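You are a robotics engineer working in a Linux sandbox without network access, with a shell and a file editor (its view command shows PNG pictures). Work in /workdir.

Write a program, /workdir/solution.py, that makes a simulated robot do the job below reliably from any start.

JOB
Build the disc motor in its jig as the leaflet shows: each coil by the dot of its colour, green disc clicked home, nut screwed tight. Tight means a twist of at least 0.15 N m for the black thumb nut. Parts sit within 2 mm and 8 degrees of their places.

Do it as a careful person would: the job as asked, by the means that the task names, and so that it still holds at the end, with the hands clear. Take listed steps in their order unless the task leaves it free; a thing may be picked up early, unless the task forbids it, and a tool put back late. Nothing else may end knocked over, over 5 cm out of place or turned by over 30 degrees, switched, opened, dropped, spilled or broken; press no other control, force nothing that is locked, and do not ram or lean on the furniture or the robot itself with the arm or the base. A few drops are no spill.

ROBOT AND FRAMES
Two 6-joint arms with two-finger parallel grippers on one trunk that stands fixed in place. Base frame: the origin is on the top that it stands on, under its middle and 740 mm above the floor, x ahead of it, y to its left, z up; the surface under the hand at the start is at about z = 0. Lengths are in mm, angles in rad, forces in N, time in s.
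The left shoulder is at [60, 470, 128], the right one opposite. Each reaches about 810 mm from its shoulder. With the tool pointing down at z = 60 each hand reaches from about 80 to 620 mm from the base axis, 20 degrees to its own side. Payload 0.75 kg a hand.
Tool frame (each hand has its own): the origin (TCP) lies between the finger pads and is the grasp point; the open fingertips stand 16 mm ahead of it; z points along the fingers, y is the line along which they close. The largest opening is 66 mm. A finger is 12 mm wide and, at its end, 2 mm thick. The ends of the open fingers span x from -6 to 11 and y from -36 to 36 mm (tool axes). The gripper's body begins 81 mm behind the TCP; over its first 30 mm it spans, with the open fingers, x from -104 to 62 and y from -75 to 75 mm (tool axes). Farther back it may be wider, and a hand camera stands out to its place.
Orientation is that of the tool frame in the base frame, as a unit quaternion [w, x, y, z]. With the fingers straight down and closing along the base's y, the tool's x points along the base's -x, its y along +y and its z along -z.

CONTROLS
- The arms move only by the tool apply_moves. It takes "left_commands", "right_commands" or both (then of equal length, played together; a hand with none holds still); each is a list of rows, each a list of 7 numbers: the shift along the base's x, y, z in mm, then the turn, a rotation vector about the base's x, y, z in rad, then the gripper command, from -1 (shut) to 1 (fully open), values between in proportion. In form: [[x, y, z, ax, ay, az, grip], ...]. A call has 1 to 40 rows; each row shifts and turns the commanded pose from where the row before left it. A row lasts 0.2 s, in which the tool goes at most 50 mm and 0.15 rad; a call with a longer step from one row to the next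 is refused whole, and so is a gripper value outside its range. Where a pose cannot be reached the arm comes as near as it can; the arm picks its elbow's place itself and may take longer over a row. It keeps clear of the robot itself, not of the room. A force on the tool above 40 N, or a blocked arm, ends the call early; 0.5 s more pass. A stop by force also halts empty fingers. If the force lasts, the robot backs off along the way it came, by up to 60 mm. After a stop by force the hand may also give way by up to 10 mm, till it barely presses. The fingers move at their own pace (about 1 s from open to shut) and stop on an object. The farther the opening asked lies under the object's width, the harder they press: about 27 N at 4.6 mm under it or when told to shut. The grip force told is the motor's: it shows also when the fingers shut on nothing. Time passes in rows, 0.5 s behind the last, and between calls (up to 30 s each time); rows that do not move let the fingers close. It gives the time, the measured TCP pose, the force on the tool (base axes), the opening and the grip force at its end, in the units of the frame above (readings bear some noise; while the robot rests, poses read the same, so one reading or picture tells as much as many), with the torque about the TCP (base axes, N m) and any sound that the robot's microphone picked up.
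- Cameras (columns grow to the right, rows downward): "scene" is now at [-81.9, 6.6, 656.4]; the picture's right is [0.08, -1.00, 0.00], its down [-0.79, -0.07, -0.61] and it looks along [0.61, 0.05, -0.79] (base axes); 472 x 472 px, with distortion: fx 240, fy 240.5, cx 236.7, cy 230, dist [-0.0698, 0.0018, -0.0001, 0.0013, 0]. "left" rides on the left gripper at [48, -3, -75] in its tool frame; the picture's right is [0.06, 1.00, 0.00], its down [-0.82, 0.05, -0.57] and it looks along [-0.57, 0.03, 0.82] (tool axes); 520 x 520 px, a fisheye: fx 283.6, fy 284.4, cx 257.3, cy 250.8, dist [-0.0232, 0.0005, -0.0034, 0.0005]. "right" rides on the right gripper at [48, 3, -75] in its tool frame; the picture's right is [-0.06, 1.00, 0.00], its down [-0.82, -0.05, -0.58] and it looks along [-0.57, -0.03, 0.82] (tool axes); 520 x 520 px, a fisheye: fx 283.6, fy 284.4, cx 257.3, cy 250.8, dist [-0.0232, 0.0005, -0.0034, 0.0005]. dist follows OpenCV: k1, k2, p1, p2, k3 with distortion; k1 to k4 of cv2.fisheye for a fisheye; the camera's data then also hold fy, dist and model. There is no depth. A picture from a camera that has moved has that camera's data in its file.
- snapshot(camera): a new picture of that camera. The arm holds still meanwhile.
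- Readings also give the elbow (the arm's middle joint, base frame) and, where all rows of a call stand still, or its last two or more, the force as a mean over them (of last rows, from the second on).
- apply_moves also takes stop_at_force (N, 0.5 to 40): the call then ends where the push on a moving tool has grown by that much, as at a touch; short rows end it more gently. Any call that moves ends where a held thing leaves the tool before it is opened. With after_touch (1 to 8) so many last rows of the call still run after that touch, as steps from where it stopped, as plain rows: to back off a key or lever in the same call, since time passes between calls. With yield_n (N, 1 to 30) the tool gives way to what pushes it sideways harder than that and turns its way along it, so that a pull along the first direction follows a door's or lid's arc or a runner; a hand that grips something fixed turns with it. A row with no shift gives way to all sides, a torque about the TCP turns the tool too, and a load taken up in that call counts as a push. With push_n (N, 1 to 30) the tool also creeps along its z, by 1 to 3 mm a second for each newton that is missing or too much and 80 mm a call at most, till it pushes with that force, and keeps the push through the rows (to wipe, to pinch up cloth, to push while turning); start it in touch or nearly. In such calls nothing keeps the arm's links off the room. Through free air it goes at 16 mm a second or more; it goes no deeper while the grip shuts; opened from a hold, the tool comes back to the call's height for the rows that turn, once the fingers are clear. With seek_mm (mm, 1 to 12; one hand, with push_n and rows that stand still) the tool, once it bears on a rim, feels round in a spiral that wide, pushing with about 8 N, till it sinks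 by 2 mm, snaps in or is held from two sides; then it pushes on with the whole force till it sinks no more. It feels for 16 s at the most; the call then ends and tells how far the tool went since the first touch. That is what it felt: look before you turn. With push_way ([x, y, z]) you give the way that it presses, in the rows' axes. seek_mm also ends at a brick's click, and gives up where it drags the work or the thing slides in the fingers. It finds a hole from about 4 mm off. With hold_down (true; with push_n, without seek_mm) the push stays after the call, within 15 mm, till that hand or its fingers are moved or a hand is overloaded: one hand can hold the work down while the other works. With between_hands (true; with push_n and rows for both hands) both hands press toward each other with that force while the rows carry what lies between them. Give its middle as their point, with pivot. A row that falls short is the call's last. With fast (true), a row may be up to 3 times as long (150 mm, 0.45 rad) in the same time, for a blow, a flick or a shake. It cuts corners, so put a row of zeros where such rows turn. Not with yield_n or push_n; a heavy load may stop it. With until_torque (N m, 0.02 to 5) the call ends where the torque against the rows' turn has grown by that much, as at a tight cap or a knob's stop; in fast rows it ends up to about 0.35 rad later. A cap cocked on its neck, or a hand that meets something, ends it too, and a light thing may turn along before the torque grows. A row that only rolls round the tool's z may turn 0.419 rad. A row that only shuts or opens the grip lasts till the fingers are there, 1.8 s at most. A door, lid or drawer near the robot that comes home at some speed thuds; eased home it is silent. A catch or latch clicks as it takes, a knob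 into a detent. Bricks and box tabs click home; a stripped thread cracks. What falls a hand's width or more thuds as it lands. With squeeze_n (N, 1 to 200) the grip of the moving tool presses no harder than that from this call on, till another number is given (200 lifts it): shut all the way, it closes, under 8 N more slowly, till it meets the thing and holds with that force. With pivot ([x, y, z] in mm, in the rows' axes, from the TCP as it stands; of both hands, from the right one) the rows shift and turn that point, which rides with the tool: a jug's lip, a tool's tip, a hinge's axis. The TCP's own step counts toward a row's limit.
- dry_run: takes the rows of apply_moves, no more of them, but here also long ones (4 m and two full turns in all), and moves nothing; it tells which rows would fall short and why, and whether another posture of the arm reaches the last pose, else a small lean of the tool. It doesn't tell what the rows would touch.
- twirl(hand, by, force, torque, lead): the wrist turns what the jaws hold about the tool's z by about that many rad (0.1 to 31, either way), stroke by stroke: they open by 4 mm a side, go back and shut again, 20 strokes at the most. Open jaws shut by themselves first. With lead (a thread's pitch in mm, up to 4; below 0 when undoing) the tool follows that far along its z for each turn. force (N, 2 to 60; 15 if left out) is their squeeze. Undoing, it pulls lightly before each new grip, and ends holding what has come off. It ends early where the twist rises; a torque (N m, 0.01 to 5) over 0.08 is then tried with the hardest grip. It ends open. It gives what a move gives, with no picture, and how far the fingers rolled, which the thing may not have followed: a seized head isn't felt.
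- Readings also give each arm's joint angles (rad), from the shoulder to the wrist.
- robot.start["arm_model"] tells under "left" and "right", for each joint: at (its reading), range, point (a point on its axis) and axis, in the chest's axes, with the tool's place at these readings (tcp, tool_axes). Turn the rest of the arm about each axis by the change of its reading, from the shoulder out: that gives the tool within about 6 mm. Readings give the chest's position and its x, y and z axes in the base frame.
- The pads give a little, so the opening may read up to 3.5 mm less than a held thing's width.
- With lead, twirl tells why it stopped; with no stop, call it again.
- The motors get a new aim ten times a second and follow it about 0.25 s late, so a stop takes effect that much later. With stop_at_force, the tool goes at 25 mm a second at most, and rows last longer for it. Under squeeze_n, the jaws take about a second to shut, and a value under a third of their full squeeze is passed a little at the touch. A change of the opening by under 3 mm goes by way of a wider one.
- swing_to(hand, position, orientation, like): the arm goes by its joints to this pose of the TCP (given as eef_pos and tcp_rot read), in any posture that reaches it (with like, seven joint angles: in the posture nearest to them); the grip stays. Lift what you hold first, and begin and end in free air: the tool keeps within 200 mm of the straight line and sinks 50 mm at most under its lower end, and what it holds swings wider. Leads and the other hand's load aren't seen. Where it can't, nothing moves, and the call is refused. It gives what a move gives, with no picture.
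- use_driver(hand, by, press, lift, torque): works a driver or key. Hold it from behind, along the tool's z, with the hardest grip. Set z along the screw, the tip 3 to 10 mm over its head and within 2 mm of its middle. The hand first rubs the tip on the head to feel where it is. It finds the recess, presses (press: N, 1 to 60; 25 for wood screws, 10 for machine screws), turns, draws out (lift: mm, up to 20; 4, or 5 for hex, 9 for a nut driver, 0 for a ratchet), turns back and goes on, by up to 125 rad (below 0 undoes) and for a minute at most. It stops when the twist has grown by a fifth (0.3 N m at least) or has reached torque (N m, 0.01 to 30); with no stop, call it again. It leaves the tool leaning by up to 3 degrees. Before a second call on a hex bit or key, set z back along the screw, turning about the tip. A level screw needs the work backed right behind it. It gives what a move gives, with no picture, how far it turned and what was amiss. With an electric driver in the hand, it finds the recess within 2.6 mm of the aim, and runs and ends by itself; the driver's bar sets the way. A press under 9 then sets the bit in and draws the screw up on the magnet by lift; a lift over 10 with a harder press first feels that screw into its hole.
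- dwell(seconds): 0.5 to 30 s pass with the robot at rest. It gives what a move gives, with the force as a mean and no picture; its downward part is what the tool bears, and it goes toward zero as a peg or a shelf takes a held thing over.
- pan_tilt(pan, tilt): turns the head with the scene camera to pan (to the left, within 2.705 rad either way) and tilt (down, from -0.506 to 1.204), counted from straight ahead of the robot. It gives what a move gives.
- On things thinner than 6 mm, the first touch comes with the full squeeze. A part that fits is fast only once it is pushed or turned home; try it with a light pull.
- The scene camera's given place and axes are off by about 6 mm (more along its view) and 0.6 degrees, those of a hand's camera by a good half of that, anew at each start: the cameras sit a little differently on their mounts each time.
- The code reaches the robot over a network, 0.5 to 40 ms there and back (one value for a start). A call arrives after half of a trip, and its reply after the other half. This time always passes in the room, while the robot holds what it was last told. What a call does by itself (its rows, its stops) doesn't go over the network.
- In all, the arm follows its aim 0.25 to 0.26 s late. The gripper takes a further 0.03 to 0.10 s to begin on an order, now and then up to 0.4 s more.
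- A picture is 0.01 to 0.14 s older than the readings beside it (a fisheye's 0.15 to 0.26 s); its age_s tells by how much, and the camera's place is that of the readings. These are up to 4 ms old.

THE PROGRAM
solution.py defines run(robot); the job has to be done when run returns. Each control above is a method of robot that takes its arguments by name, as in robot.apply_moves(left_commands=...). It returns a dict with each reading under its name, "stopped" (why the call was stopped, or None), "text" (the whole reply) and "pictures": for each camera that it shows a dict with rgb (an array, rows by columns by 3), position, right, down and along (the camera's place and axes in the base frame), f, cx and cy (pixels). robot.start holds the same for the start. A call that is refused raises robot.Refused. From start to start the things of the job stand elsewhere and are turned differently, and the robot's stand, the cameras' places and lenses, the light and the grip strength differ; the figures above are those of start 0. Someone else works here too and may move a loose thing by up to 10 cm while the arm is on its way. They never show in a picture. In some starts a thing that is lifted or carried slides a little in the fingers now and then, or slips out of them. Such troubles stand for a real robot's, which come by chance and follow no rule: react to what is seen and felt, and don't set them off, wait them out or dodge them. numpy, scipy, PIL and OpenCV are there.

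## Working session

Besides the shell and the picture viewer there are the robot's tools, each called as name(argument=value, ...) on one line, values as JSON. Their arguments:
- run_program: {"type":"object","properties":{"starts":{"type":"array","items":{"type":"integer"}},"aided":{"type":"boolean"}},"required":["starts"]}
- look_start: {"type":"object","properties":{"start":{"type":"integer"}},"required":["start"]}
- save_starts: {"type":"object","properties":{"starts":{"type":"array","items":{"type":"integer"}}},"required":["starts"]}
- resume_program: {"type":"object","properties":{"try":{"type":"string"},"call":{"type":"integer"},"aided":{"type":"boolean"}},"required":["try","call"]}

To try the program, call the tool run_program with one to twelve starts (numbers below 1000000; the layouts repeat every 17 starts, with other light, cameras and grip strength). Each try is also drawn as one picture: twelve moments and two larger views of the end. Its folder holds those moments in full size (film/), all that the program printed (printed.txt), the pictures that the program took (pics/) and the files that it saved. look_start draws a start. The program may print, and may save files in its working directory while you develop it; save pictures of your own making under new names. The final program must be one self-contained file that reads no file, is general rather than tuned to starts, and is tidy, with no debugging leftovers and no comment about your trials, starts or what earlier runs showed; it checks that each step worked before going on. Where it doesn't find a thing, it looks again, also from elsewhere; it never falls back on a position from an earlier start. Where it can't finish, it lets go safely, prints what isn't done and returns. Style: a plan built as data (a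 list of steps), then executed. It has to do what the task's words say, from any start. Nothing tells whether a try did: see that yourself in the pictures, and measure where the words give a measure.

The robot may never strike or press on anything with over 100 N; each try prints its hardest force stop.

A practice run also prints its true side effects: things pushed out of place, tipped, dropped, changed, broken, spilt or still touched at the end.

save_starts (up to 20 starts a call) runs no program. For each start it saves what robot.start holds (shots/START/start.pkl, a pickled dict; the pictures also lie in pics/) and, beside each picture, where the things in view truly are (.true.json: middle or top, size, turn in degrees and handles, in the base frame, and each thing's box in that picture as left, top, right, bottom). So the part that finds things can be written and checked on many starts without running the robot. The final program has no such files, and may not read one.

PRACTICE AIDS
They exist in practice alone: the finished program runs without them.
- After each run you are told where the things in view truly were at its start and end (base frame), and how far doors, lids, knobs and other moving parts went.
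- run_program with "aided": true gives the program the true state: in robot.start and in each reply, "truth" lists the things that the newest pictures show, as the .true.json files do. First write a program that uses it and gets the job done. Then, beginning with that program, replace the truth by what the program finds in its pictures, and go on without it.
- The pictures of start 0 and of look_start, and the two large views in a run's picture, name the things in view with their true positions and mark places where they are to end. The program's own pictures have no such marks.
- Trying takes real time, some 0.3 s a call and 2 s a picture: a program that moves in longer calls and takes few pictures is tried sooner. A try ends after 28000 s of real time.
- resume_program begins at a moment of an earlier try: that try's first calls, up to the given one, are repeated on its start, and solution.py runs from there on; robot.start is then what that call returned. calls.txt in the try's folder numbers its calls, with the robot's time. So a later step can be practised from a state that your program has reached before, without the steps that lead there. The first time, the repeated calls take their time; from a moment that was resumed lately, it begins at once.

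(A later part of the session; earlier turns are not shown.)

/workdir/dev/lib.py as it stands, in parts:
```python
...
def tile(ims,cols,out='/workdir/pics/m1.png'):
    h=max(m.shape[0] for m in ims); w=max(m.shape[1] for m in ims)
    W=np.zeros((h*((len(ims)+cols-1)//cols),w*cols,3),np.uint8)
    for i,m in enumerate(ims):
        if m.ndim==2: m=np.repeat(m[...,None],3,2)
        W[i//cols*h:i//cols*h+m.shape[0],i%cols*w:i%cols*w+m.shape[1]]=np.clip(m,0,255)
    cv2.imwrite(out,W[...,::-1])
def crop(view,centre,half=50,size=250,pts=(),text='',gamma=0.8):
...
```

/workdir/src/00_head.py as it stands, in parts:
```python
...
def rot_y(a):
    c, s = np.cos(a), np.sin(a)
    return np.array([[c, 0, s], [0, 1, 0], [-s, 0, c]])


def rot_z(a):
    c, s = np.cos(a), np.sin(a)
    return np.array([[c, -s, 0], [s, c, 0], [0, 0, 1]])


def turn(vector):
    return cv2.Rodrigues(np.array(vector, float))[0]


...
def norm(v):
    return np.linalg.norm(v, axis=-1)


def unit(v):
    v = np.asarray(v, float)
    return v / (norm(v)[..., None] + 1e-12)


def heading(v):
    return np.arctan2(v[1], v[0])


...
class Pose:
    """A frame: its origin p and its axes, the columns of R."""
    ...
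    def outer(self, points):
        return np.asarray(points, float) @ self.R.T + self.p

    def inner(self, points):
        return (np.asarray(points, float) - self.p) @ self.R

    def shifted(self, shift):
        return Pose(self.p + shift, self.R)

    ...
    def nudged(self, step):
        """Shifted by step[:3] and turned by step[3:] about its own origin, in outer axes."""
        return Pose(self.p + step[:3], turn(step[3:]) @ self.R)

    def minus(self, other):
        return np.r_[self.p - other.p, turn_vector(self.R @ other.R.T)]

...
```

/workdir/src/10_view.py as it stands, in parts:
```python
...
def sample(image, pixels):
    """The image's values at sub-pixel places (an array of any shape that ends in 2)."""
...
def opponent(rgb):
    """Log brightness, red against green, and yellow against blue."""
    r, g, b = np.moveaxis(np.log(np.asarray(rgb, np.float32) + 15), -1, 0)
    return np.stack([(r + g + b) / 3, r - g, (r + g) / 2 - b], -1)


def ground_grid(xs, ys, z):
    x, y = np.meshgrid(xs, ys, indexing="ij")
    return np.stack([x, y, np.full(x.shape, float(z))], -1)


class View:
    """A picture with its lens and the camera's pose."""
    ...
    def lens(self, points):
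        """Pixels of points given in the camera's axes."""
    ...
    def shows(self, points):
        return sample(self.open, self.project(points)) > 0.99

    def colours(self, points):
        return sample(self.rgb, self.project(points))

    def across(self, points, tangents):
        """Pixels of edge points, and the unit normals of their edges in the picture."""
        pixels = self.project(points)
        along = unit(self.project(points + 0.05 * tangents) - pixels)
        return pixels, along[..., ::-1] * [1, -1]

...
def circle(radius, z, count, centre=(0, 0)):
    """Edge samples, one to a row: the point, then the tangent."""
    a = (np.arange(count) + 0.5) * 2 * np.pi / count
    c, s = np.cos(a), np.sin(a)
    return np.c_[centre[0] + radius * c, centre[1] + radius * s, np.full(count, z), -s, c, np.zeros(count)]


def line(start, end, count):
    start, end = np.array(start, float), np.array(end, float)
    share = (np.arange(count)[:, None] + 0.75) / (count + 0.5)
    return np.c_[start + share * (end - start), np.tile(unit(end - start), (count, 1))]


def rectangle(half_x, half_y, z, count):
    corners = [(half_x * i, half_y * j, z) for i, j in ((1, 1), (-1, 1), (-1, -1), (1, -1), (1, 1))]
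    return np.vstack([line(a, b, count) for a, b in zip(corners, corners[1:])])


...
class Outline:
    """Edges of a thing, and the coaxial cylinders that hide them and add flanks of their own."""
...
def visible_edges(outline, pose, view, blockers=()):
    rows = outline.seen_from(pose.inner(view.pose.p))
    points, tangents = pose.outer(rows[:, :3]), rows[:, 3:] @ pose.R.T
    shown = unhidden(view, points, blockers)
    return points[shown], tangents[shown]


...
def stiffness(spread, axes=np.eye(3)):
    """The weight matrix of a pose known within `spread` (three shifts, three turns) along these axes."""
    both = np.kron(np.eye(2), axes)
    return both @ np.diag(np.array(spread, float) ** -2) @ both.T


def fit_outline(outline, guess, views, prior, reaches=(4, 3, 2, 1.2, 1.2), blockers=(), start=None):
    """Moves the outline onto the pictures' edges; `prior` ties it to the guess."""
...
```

View /workdir/pics/m1.png

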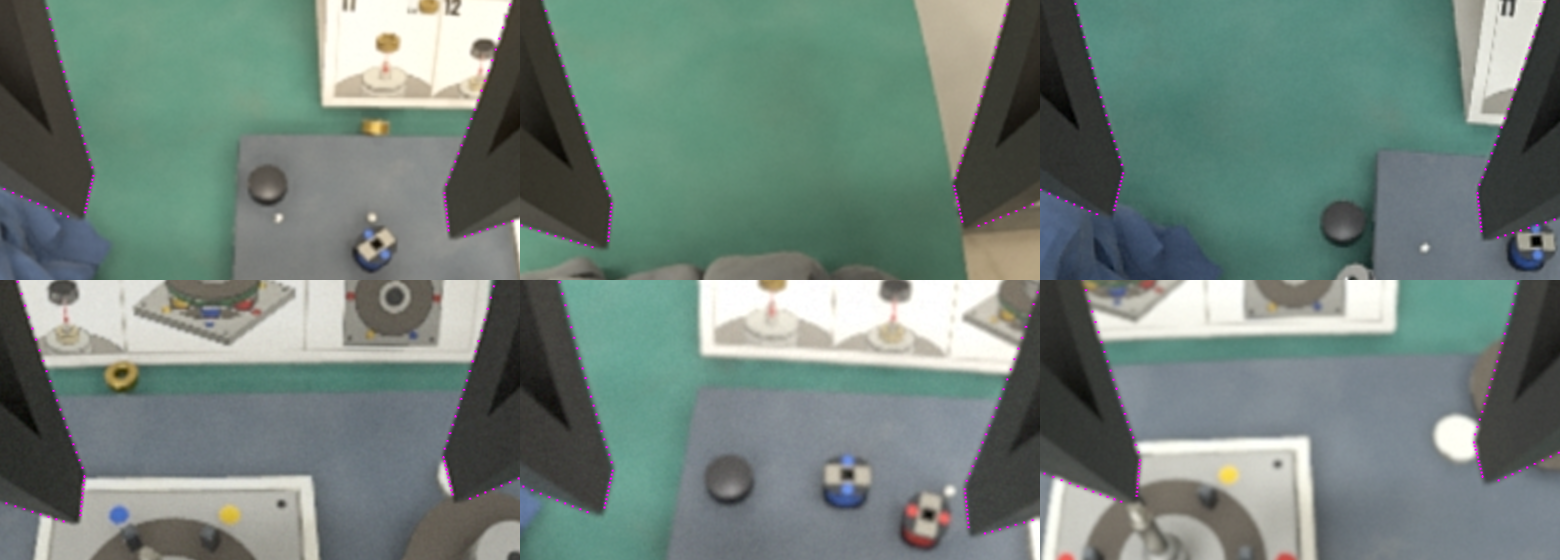

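```bash
cd /workdir/src; cat > 20_kit.py <<'EOF'
# ---------------------------------------------------------------- the kit

BOARD_HALF = np.array([140.0, 275.0])
BOARD_TOP = 15.0
JIG_HALF = 74.0
PLATE_TOP = 25.0
SHAFT_TOP = 101.0
POST_TOP = 43.0
POST_RING = 40.0
DOT_RING = 59.2
POSTS = [(colour, (60 * i - 90) * DEG) for i, colour in enumerate(2 * ("red", "yellow", "blue"))]
SHAFT = ((11.0, PLATE_TOP, 43.5), (7.9, 43.5, 52.5), (4.9, 52.5, 89.5), (2.8, 89.5, 100.0))


def on_ring(radius, angle, z):
    return np.array([radius * np.cos(angle), radius * np.sin(angle), z])


STATOR = Outline(np.vstack(
    [circle(5.2, PLATE_TOP + 0.2, 16, on_ring(DOT_RING, angle, 0)) for _, angle in POSTS]
    + [circle(2.6, PLATE_TOP + 0.2, 8, (x, y)) for x in (-57, 57) for y in (-57, 57)]
    + [circle(49.9, PLATE_TOP + 0.2, 60), circle(28.3, PLATE_TOP + 0.2, 30), rectangle(JIG_HALF, JIG_HALF, 23, 16)]),
    SHAFT)
EOF
cat > 30_arm.py <<'EOF'
# ---------------------------------------------------------------- an arm's build

UPPER_ARM = np.array([59.55, 0.0, 300.0])
FOREARM = 300.0
HAND = 199.75
JOINT_LOW = np.array([-2.9, -1.2, 0.62, -2.0, 0.3, -2.9])
JOINT_HIGH = np.array([2.9, 1.15, 2.75, 2.0, 2.1, 2.9])
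DOWN = np.diag([-1.0, 1.0, -1.0])
FULL_OPENING = 66.0
TIP = 16.0
PAD_X = 2.7
FINGER_EDGES = (((-13.56, 2, -31.7), (-1.7, 0, 15.85), 24), ((-1.7, 0, 15.85), (7.25, 0, 15.8), 10),
                ((8.2, 2, 15.8), (16.8, 16.5, -23.7), 20))


def chain(q):
    """Joint axes, points on them, and the tool's pose, seen from the shoulder."""
    axes, points = [], []
    pose = Pose()
    links = ((2, 0 * UP), (1, UPPER_ARM), (1, FOREARM * UP), (2, 0 * UP), (1, 0 * UP), (2, HAND * UP))
    for angle, (axis, link) in zip(q, links):
        axes.append(pose.R[:, axis])
        points.append(pose.p)
        R = pose.R @ (rot_z if axis == 2 else rot_y)(angle)
        pose = Pose(pose.p + R @ link, R)
    return np.array(axes), np.array(points), pose


def forward(q):
    return chain(q)[2]


def jacobian(q, point=(0, 0, 0)):
    """How a point that rides on the tool shifts and turns with the joints."""
    axes, points, tool = chain(q)
    return np.c_[np.cross(axes, tool.outer(point) - points), axes].T


def inverse(tool):
    """Joint angles for a tool pose; a pose out of reach gives a stretched elbow."""
    wrist = tool.p - HAND * tool.axis
    upper, crook = norm(UPPER_ARM), np.arctan2(UPPER_ARM[0], UPPER_ARM[2])
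    bend = np.arccos(np.clip((wrist @ wrist - upper ** 2 - FOREARM ** 2) / (2 * upper * FOREARM), -1, 1))
    lean = np.arctan2(norm(wrist[:2]), wrist[2]) - np.arctan2(FOREARM * np.sin(bend), upper + FOREARM * np.cos(bend))
    rest = (rot_z(heading(wrist)) @ rot_y(lean + bend)).T @ tool.R
    return np.array([heading(wrist), lean - crook, bend + crook, np.arctan2(rest[1, 2], rest[0, 2]),
                     np.arccos(np.clip(rest[2, 2], -1, 1)), np.arctan2(rest[2, 1], -rest[2, 0])])


def in_range(q):
    return bool(np.all((q > JOINT_LOW) & (q < JOINT_HIGH)))


def weight_torques(q):
    """What the arm's own weight asks of each joint, in N m."""
    axes, points, tool = chain(q)
    masses = ((1, 0.8, 0.7 * points[2]), (2, 0.75, 0.4 * points[2] + 0.6 * points[3]),
              (5, 0.8, tool.outer([-10, 0, -110])))
    return sum((np.arange(6) <= last) * (axes * np.cross(centre - points, -0.00981 * mass * UP)).sum(1)
               for last, mass, centre in masses)


def finger_section(z):
    """A finger's span along the tool's x, and its thickness, at this place along the tool's z."""
    back = TIP - z
    return -1.9 - min(0.25 * back, 19), 7.3 + min(0.24 * back, 19), 2.2 + min(0.36 * back, 24)


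def finger_points(opening, levels):
    """Points on both fingers' skin, as an array by finger."""
    one = np.array([(x, opening / 2 + y, z) for z in levels for low, high, thick in [finger_section(z)]
                    for x in (low, (low + high) / 2, high) for y in (0, thick)])
    return np.array([one, one * [1, -1, 1]])


def finger_outline(opening):
    shift = np.array([0, opening / 2, 0])
    return Outline(np.vstack([line((a + shift) * [1, side, 1], (b + shift) * [1, side, 1], count)
                              for side in (1, -1) for a, b, count in FINGER_EDGES]))


class Calibration:
    """Where the tool truly is for given joint readings, learnt from sightings of the stator.

    The unknowns: the shoulder's place, each joint's zero, its give under the arm's weight, and the
    tool's seat on the wrist.
    """
    SPREAD = np.array([12, 12, 1.5, 0.04, 0.004, 0.004, 0.04, 0.04, 0.04, 1e-4, 0.001, 0.002, 0.015, 0.015, 0.03,
                       0.8, 0.8, 0.8, 0.008, 0.008, 0.008])
    SCATTER = np.diag([0.5, 0.5, 0.7, 0.002, 0.002, 0.002]) ** 2

    def __init__(self, shoulder):
        self.shoulder = shoulder
        self.values = np.zeros(len(self.SPREAD))
        self.sightings = []

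    def tool(self, q, values=None):
        v = self.values if values is None else values
        return self.shoulder.shifted(v[:3]) @ forward(q + v[3:9] + v[9:15] * weight_torques(q)) @ Pose().nudged(v[15:])

    def joints(self, tool, exact=True):
        v = self.values
        q = inverse(self.shoulder.shifted(v[:3]).inverse() @ tool @ Pose().nudged(v[15:]).inverse()) - v[3:9]
        return q - v[9:15] * weight_torques(q) if exact else q

    def learn(self, q, tool, covariance):
        expected = self.tool(q)
        slopes = np.array([self.tool(q, self.values + 0.01 * step).minus(expected) / 0.01
                           for step in np.diag(self.SPREAD)]).T
        misfit = tool.minus(expected) + slopes @ (self.values / self.SPREAD)
        self.sightings.append((slopes, misfit, np.linalg.inv(covariance + self.SCATTER)))
        trust = np.ones(len(self.sightings))
        for _ in range(3):
            rows = [(s, m, t * w) for t, (s, m, w) in zip(trust, self.sightings)]
            scaled = np.linalg.solve(np.eye(len(self.SPREAD)) + sum(s.T @ w @ s for s, _, w in rows),
                                     sum(s.T @ w @ m for s, m, w in rows))
            trust = [1 / (1 + (m - s @ scaled) @ w @ (m - s @ scaled) / 25) for s, m, w in self.sightings]
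        self.values = scaled * self.SPREAD
EOF
cat > 40_find.py <<'EOF'
# ---------------------------------------------------------------- finding the stator and the fingers

def stator_template(step, yaw):
    """The stator in its jig as seen from above."""
    span = np.arange(-84, 84.1, step)
    points = ground_grid(span, span, 0) @ rot_z(yaw)
    square, radius = np.abs(points).max(-1), norm(points)
    rgb = np.empty(points.shape)
    rgb[:] = (95, 100, 110)
    rgb[square < JIG_HALF] = (235, 235, 230)
    rgb[square < 67] = (175, 170, 165)
    rgb[(radius > 28) & (radius < 50)] = (105, 95, 85)
    paints = {"red": (215, 55, 55), "yellow": (240, 205, 60), "blue": (60, 100, 205)}
    for colour, angle in POSTS:
        rgb[norm(points - on_ring(DOT_RING, angle, 0)) < 5.2] = paints[colour]
    return rgb


def match_stator(view, centre, reach, step, yaws):
    """The stator's rough pose in the view's frame, and how well it matches (up to 1)."""
    def features(rgb):
        return cv2.GaussianBlur(opponent(rgb) * np.float32([1, 1.5, 1.5]), (0, 0), 0.8)

    span = step * np.arange(-round(reach / step), round(reach / step) + 1)
    wide = np.arange(span[0] - 84, span[-1] + 84.1, step)
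    points = ground_grid(centre[0] + wide, centre[1] + wide, PLATE_TOP)
    image = features(np.where(view.shows(points)[..., None], view.colours(points), 140))
    found = []
    for yaw in yaws:
        scores = cv2.matchTemplate(image, features(stator_template(step, yaw)), cv2.TM_CCOEFF_NORMED)
        i, j = np.unravel_index(scores.argmax(), scores.shape)
        found.append((Pose((centre[0] + span[i], centre[1] + span[j], 0), rot_z(yaw)), scores[i, j]))
    return max(found, key=lambda match: match[1])


def find_fingers(views, opening):
    """The fingers' true pose in the nominal tool frame, from views whose pose is the nominal mount."""
    outline = finger_outline(opening)
    shifts = np.stack(np.meshgrid(*3 * [np.arange(-9, 9.1, 0.9)]), -1).reshape(-1, 1, 3)
    pixels, normals = views[0].across(outline.edges[::2, :3] + shifts, outline.edges[::2, 3:])
    score = 0
    for view in views:
        image = opponent(view.smooth)
        contrast = norm(sample(image, pixels + 1.8 * normals) - sample(image, pixels - 1.8 * normals))
        score += np.minimum(contrast, 0.4).mean(1)
    return fit_outline(outline, Pose(shifts[score.argmax(), 0]), views, stiffness(3 * [5] + 3 * [0.003]))


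def mask_gripper(view, mount, opening):
    """Marks the part of a hand camera's picture that the gripper fills."""
    for finger in finger_points(opening, np.linspace(TIP, -74, 19)):
        pixels = view.lens(mount.inner(finger)).reshape(-1, 6, 2)
        for near, far in zip(pixels, pixels[1:]):
            hull = cv2.convexHull(np.round(np.vstack([near, far])).astype(np.int32))
            cv2.fillConvexPoly(view.open, hull, 0)
            cv2.polylines(view.open, [hull], True, 0, 4)
    view.open[int(view.centre[1] + 0.65 * view.focal[1]):] = 0
EOF
cd ../dev; cat > a9.py <<'EOF'
from lib import *
MOUNT={'left':Pose([48,-3,-74.7],turn(np.array([-28.09,-26.44,83.63])*DEG)),'right':Pose([48,3,-74.7],turn(np.array([-26.89,-28.52,90.22])*DEG))}
L=pickle.load(open('../runs/005_start0/log.pkl','rb')); S=np.array([359,25,0]); out={}; ims=[]
for h,sy in (('left',470),('right',-470)):
    ids=[i for i,r in enumerate(L) if h in r['pictures']]; V=[View(L[i]['pictures'][h]) for i in ids]
    sh=np.array([60,sy,128]); Q=[inverse(Pose(L[i]['prev'][h+'_eef_pos']-sh,v.pose.R@MOUNT[h].R.T)) for i,v in zip(ids,V)]
    for v in V: v.pose=MOUNT[h]
    t=time.time(); f=find_fingers(V[:2],66); print(f.pose.p,f.support,time.time()-t); mount=f.pose.inverse()@MOUNT[h]
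    cal=Calibration(Pose(sh-S))
    for i,v,q in zip(ids,V,Q):
        mask_gripper(v,mount,66); tool=cal.tool(q); v.pose=tool@mount; g=Pose(); t=time.time()
        if not cal.sightings: g,sc=match_stator(v,(0,0),30,1.5,np.arange(-8,8.1,1.5)*DEG); print('match',g.p,sc)
        f=fit_outline(STATOR,g,[v],stiffness([4]*3+[.03]*3),reaches=(5,4,3,2,1.2,1.2))
        true=f.pose.inverse()@tool
        if f.count>80 and f.support>.5:
            G=np.eye(6); G[:3,3:]=np.cross(np.eye(3),tool.p).T; C=G@np.linalg.inv(f.information+stiffness([10]*3+[.1]*3))@G.T*4
            cal.learn(q,true,C); print(i,f.count,round(f.support,2),true.minus(tool)*[1,1,1,57,57,57],np.sqrt(np.diag(C))[:3],round(time.time()-t,2))
            if i in(3,20,24): v.rgb=v.rgb+(1-v.open[...,None])*np.float32([0,0,60]); v.rgb=v.rgb.clip(0,255); ims.append(crop(v,[257,250],260,520,[visible_edges(STATOR,f.pose,v)[0]]))
    print(cal.values/cal.SPREAD)
    for i,v,q in zip(ids,V,Q): v.pose=cal.tool(q)@mount; out[i]=v
pickle.dump(out,open('views0.pkl','wb')); tile(ims,3)
EOF
python3 a9.py
```

```text
[-0.43 -1.49 -0.2 ] 0.9283327138800546 0.3207089900970459
match [ 6.  -1.5  0. ] 0.8480292
0 307 0.83 [ 1.26  3.7   1.44  0.16  1.37 -1.77] [0.92 0.87 1.15] 0.12
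1 299 0.8 [ 0.3   0.23 -0.05 -0.04 -0.03 -0.07] [0.52 0.46 0.59] 0.02
2 294 0.82 [ 0.06  0.09 -0.36 -0.15  0.11  0.04] [0.44 0.47 0.59] 0.02
3 275 0.81 [ 0.37 -0.68  0.02  0.24  0.18 -0.02] [0.85 0.74 0.44] 0.02
4 264 0.83 [-0.74 -0.08 -0.38  0.3  -0.23 -0.01] [0.81 1.06 0.3 ] 0.02
5 324 0.8 [ 0.52 -0.28  0.79  0.    0.1   0.03] [0.4  0.62 0.81] 0.02
6 313 0.77 [-0.81  0.38 -0.23 -0.09 -0.07  0.03] [0.64 0.52 1.01] 0.02
7 257 0.83 [-0.01 -0.39  0.34  0.04 -0.04 -0.02] [0.74 0.67 0.59] 0.02
8 271 0.8 [-0.05  0.07  0.15 -0.06  0.01 -0.  ] [0.36 0.35 0.58] 0.02
9 282 0.8 [-0.4   0.23 -0.39  0.01 -0.04  0.02] [0.38 0.41 0.66] 0.02
10 313 0.83 [ 0.37 -0.24 -0.33  0.05 -0.01  0.1 ] [1.74 1.77 2.14] 0.02
11 122 0.7 [-1.49 -0.06 -0.09  0.3  -0.35  0.09] [0.61 0.37 1.01] 0.02
12 190 0.76 [ 0.71 -1.44  0.27 -0.52  0.6  -0.47] [0.93 0.96 0.71] 0.02
13 139 0.73 [-0.12 -1.16 -0.79 -0.34 -0.01  0.23] [0.24 0.35 0.25] 0.02
14 337 0.64 [-1.76 -1.49  2.92  0.28  0.23 -0.03] [1.44 1.88 0.97] 0.03
18 132 0.68 [-2.5  -3.32 -0.97 -0.21 -0.7   0.17] [2.19 3.57 2.13] 0.02
20 323 0.76 [-0.15 -0.09  0.22 -0.25  0.01  0.02] [0.16 0.16 0.24] 0.03
21 279 0.74 [-0.47  0.24 -0.33  0.    0.16  0.07] [0.24 0.19 0.24] 0.02
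22 337 0.79 [ 1.83  0.77  1.25  0.05  0.41 -0.23] [1.55 1.2  2.16] 0.02
[ 0.38  0.09  0.24  0.06 -0.57 -0.2  -0.34  0.44  0.79  0.   -0.13  0.45  0.16  0.01  0.01  0.01  0.21  0.17  0.33 -0.35  0.16]
[ 0.17 -0.82  3.2 ] 0.9231481359659887 0.24907946586608887
match [1.5 9.  0. ] 0.77594465
23 305 0.83 [ 4.01 -2.73 -2.47 -1.85 -0.06  2.34] [0.96 1.07 1.23] 0.11
24 291 0.8 [-0.57 -0.53  0.17  0.04 -0.33 -0.09] [0.49 0.42 0.56] 0.02
25 301 0.8 [ 0.41 -0.22 -0.55 -0.26 -0.22 -0.02] [0.44 0.43 0.55] 0.02
26 258 0.85 [ 0.33 -0.18 -0.13  0.35  0.01 -0.01] [0.95 0.61 0.31] 0.02
27 319 0.83 [ 0.06  0.24  1.38 -0.15 -0.26 -0.09] [0.56 0.49 0.91] 0.02
28 316 0.8 [-0.47 -0.22 -0.53 -0.19 -0.11 -0.09] [0.61 0.5  0.94] 0.02
29 267 0.79 [ 0.16 -0.25  0.52  0.04 -0.15 -0.16] [0.38 0.46 0.74] 0.02
30 272 0.82 [-0.62 -0.29 -0.8  -0.06 -0.2   0.04] [0.4  0.4  0.64] 0.02
31 266 0.83 [-1.95 -1.82 -2.16  0.06 -0.35  0.14] [1.99 1.33 1.77] 0.02
32 111 0.89 [ 1.48  0.5  -1.36 -0.5  -0.56 -0.39] [0.79 1.46 1.85] 0.02
33 323 0.58 [-3.14 -2.01  2.86 -0.99  0.49 -0.51] [3.14 3.23 1.08] 0.02
36 258 0.82 [ 0.23 -0.21 -0.1  -0.04 -0.14  0.13] [1.28 1.23 2.05] 0.02
[ 0.38  0.06  0.1   0.06  0.79  0.84 -0.34  0.48 -0.93  0.    0.13 -0.27 -0.13  0.04  0.42 -0.37  0.39  0.26  0.97  0.52 -0.19]
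```

View /workdir/pics/m1.png

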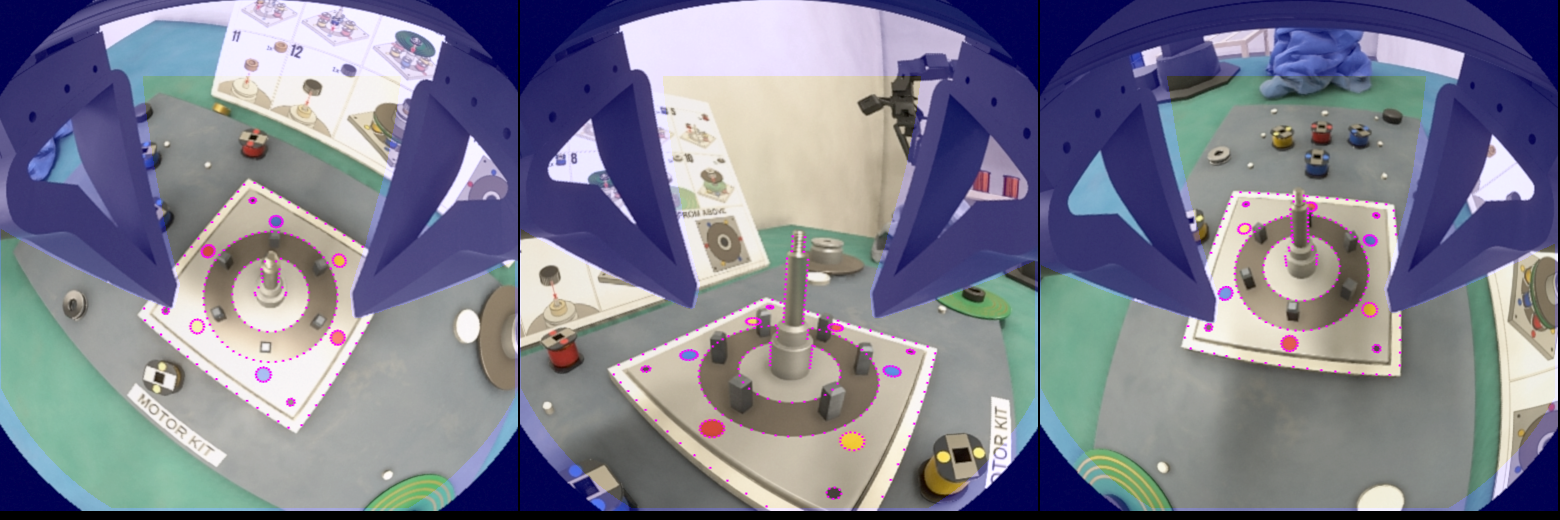

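```bash
cd /workdir/dev; cat > a10.py <<'EOF'
from lib import *
V=pickle.load(open('views0.pkl','rb')); S=np.array([359,25,0])
def ortho(v,c,z,half,res,yaw=0):
    g=np.arange(half,-half,-res); P=ground_grid(g,g,0)@rot_z(yaw*DEG).T+[c[0]-S[0],c[1]-S[1],z]
    m=255*(v.colours(P)/255)**.7; k=int(round((5 if half<30 else 10)/res)); m[::k,::4]=(255,0,0); m[::4,::k]=(255,0,0); return m
def side(v,c,half,res):
    C=np.array([c[0]-S[0],c[1]-S[1],0.]); d=C-v.pose.p; u=unit([d[1],-d[0],0])
    Z,U=np.meshgrid(np.arange(25+half,25-half,-res),np.arange(-half,half,res),indexing='ij')
    m=255*(v.colours(C+U[...,None]*u+Z[...,None]*UP)/255)**.7; k=int(round((5 if half<30 else 10)/res)); m[::k,::4]=(255,0,0); m[::4,::k]=(255,0,0); return m
ims=[ortho(V[11],(359,145),34,20,.1,-90),side(V[12],(261,52),20,.1),ortho(V[15],(248,160),24,20,.1),side(V[14],(248,160),20,.1),
 ortho(V[17],(452,278),28,20,.1),side(V[16],(452,278),20,.1),ortho(V[32],(251,-198),19,60,.3),ortho(V[34],(452,-204),49,60,.3)]
tile(ims,4)
P=ground_grid(np.arange(200,-160,-.5),np.arange(300,-300,-.5),19)
st=np.array([np.where(V[i].shows(P)[...,None],V[i].colours(P),np.nan) for i in (0,1,3,4,7,10,22,23,31,36)])
m=np.nan_to_num(np.nanmedian(st,0)); m[::100,::4]=(255,0,0); m[::4,::100]=(255,0,0); tile([m],1,'../pics/m2.png')
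g=m.min(-1); g[::100,::4]=g[1::100,::4]; lab,n=ndimage.label(g-cv2.blur(g,(41,41))>35)
for k,sl in enumerate(ndimage.find_objects(lab)):
    a=(lab==k+1); c=P[a].mean(0)
    if a.sum()>30 and abs(c[0])<135 and abs(c[1])<270: print(c[:2],a.sum()/4,end='; ')
EOF
python3 a10.py 2>&1 | grep -v -i warn
```

```text
[123.75  96.36] 38.0; [ 106.83 -227.88] 12.25; [  72.92 -165.91] 411.75; [ 0.55 -0.46] 2895.75; [ 69.76 245.58] 23.0; [ 69.85 180.58] 24.5; [ 69.69 120.33] 27.25; [47.72 24.83] 9.0; [27.71  4.01] 9.75; [  2.37 126.19] 20.25; [ -0.47 245.46] 51.5; [ -5.41 -53.88] 28.5; [-7.49 54.07] 16.25; [-13.21  23.74] 9.75; [-44.84 171.17] 25.75; [-44.54 -27.6 ] 21.25; [-71.05 245.54] 51.25; [-70.72 180.28] 24.75; [-70.68 120.24] 24.25; [ -72.   -164.76] 52.25; [-96.23  25.08] 26.5; [-104.6    25.14] 57.0; [-118.41  143.23] 8.75; [-128.26    1.3 ] 636.0; 
```

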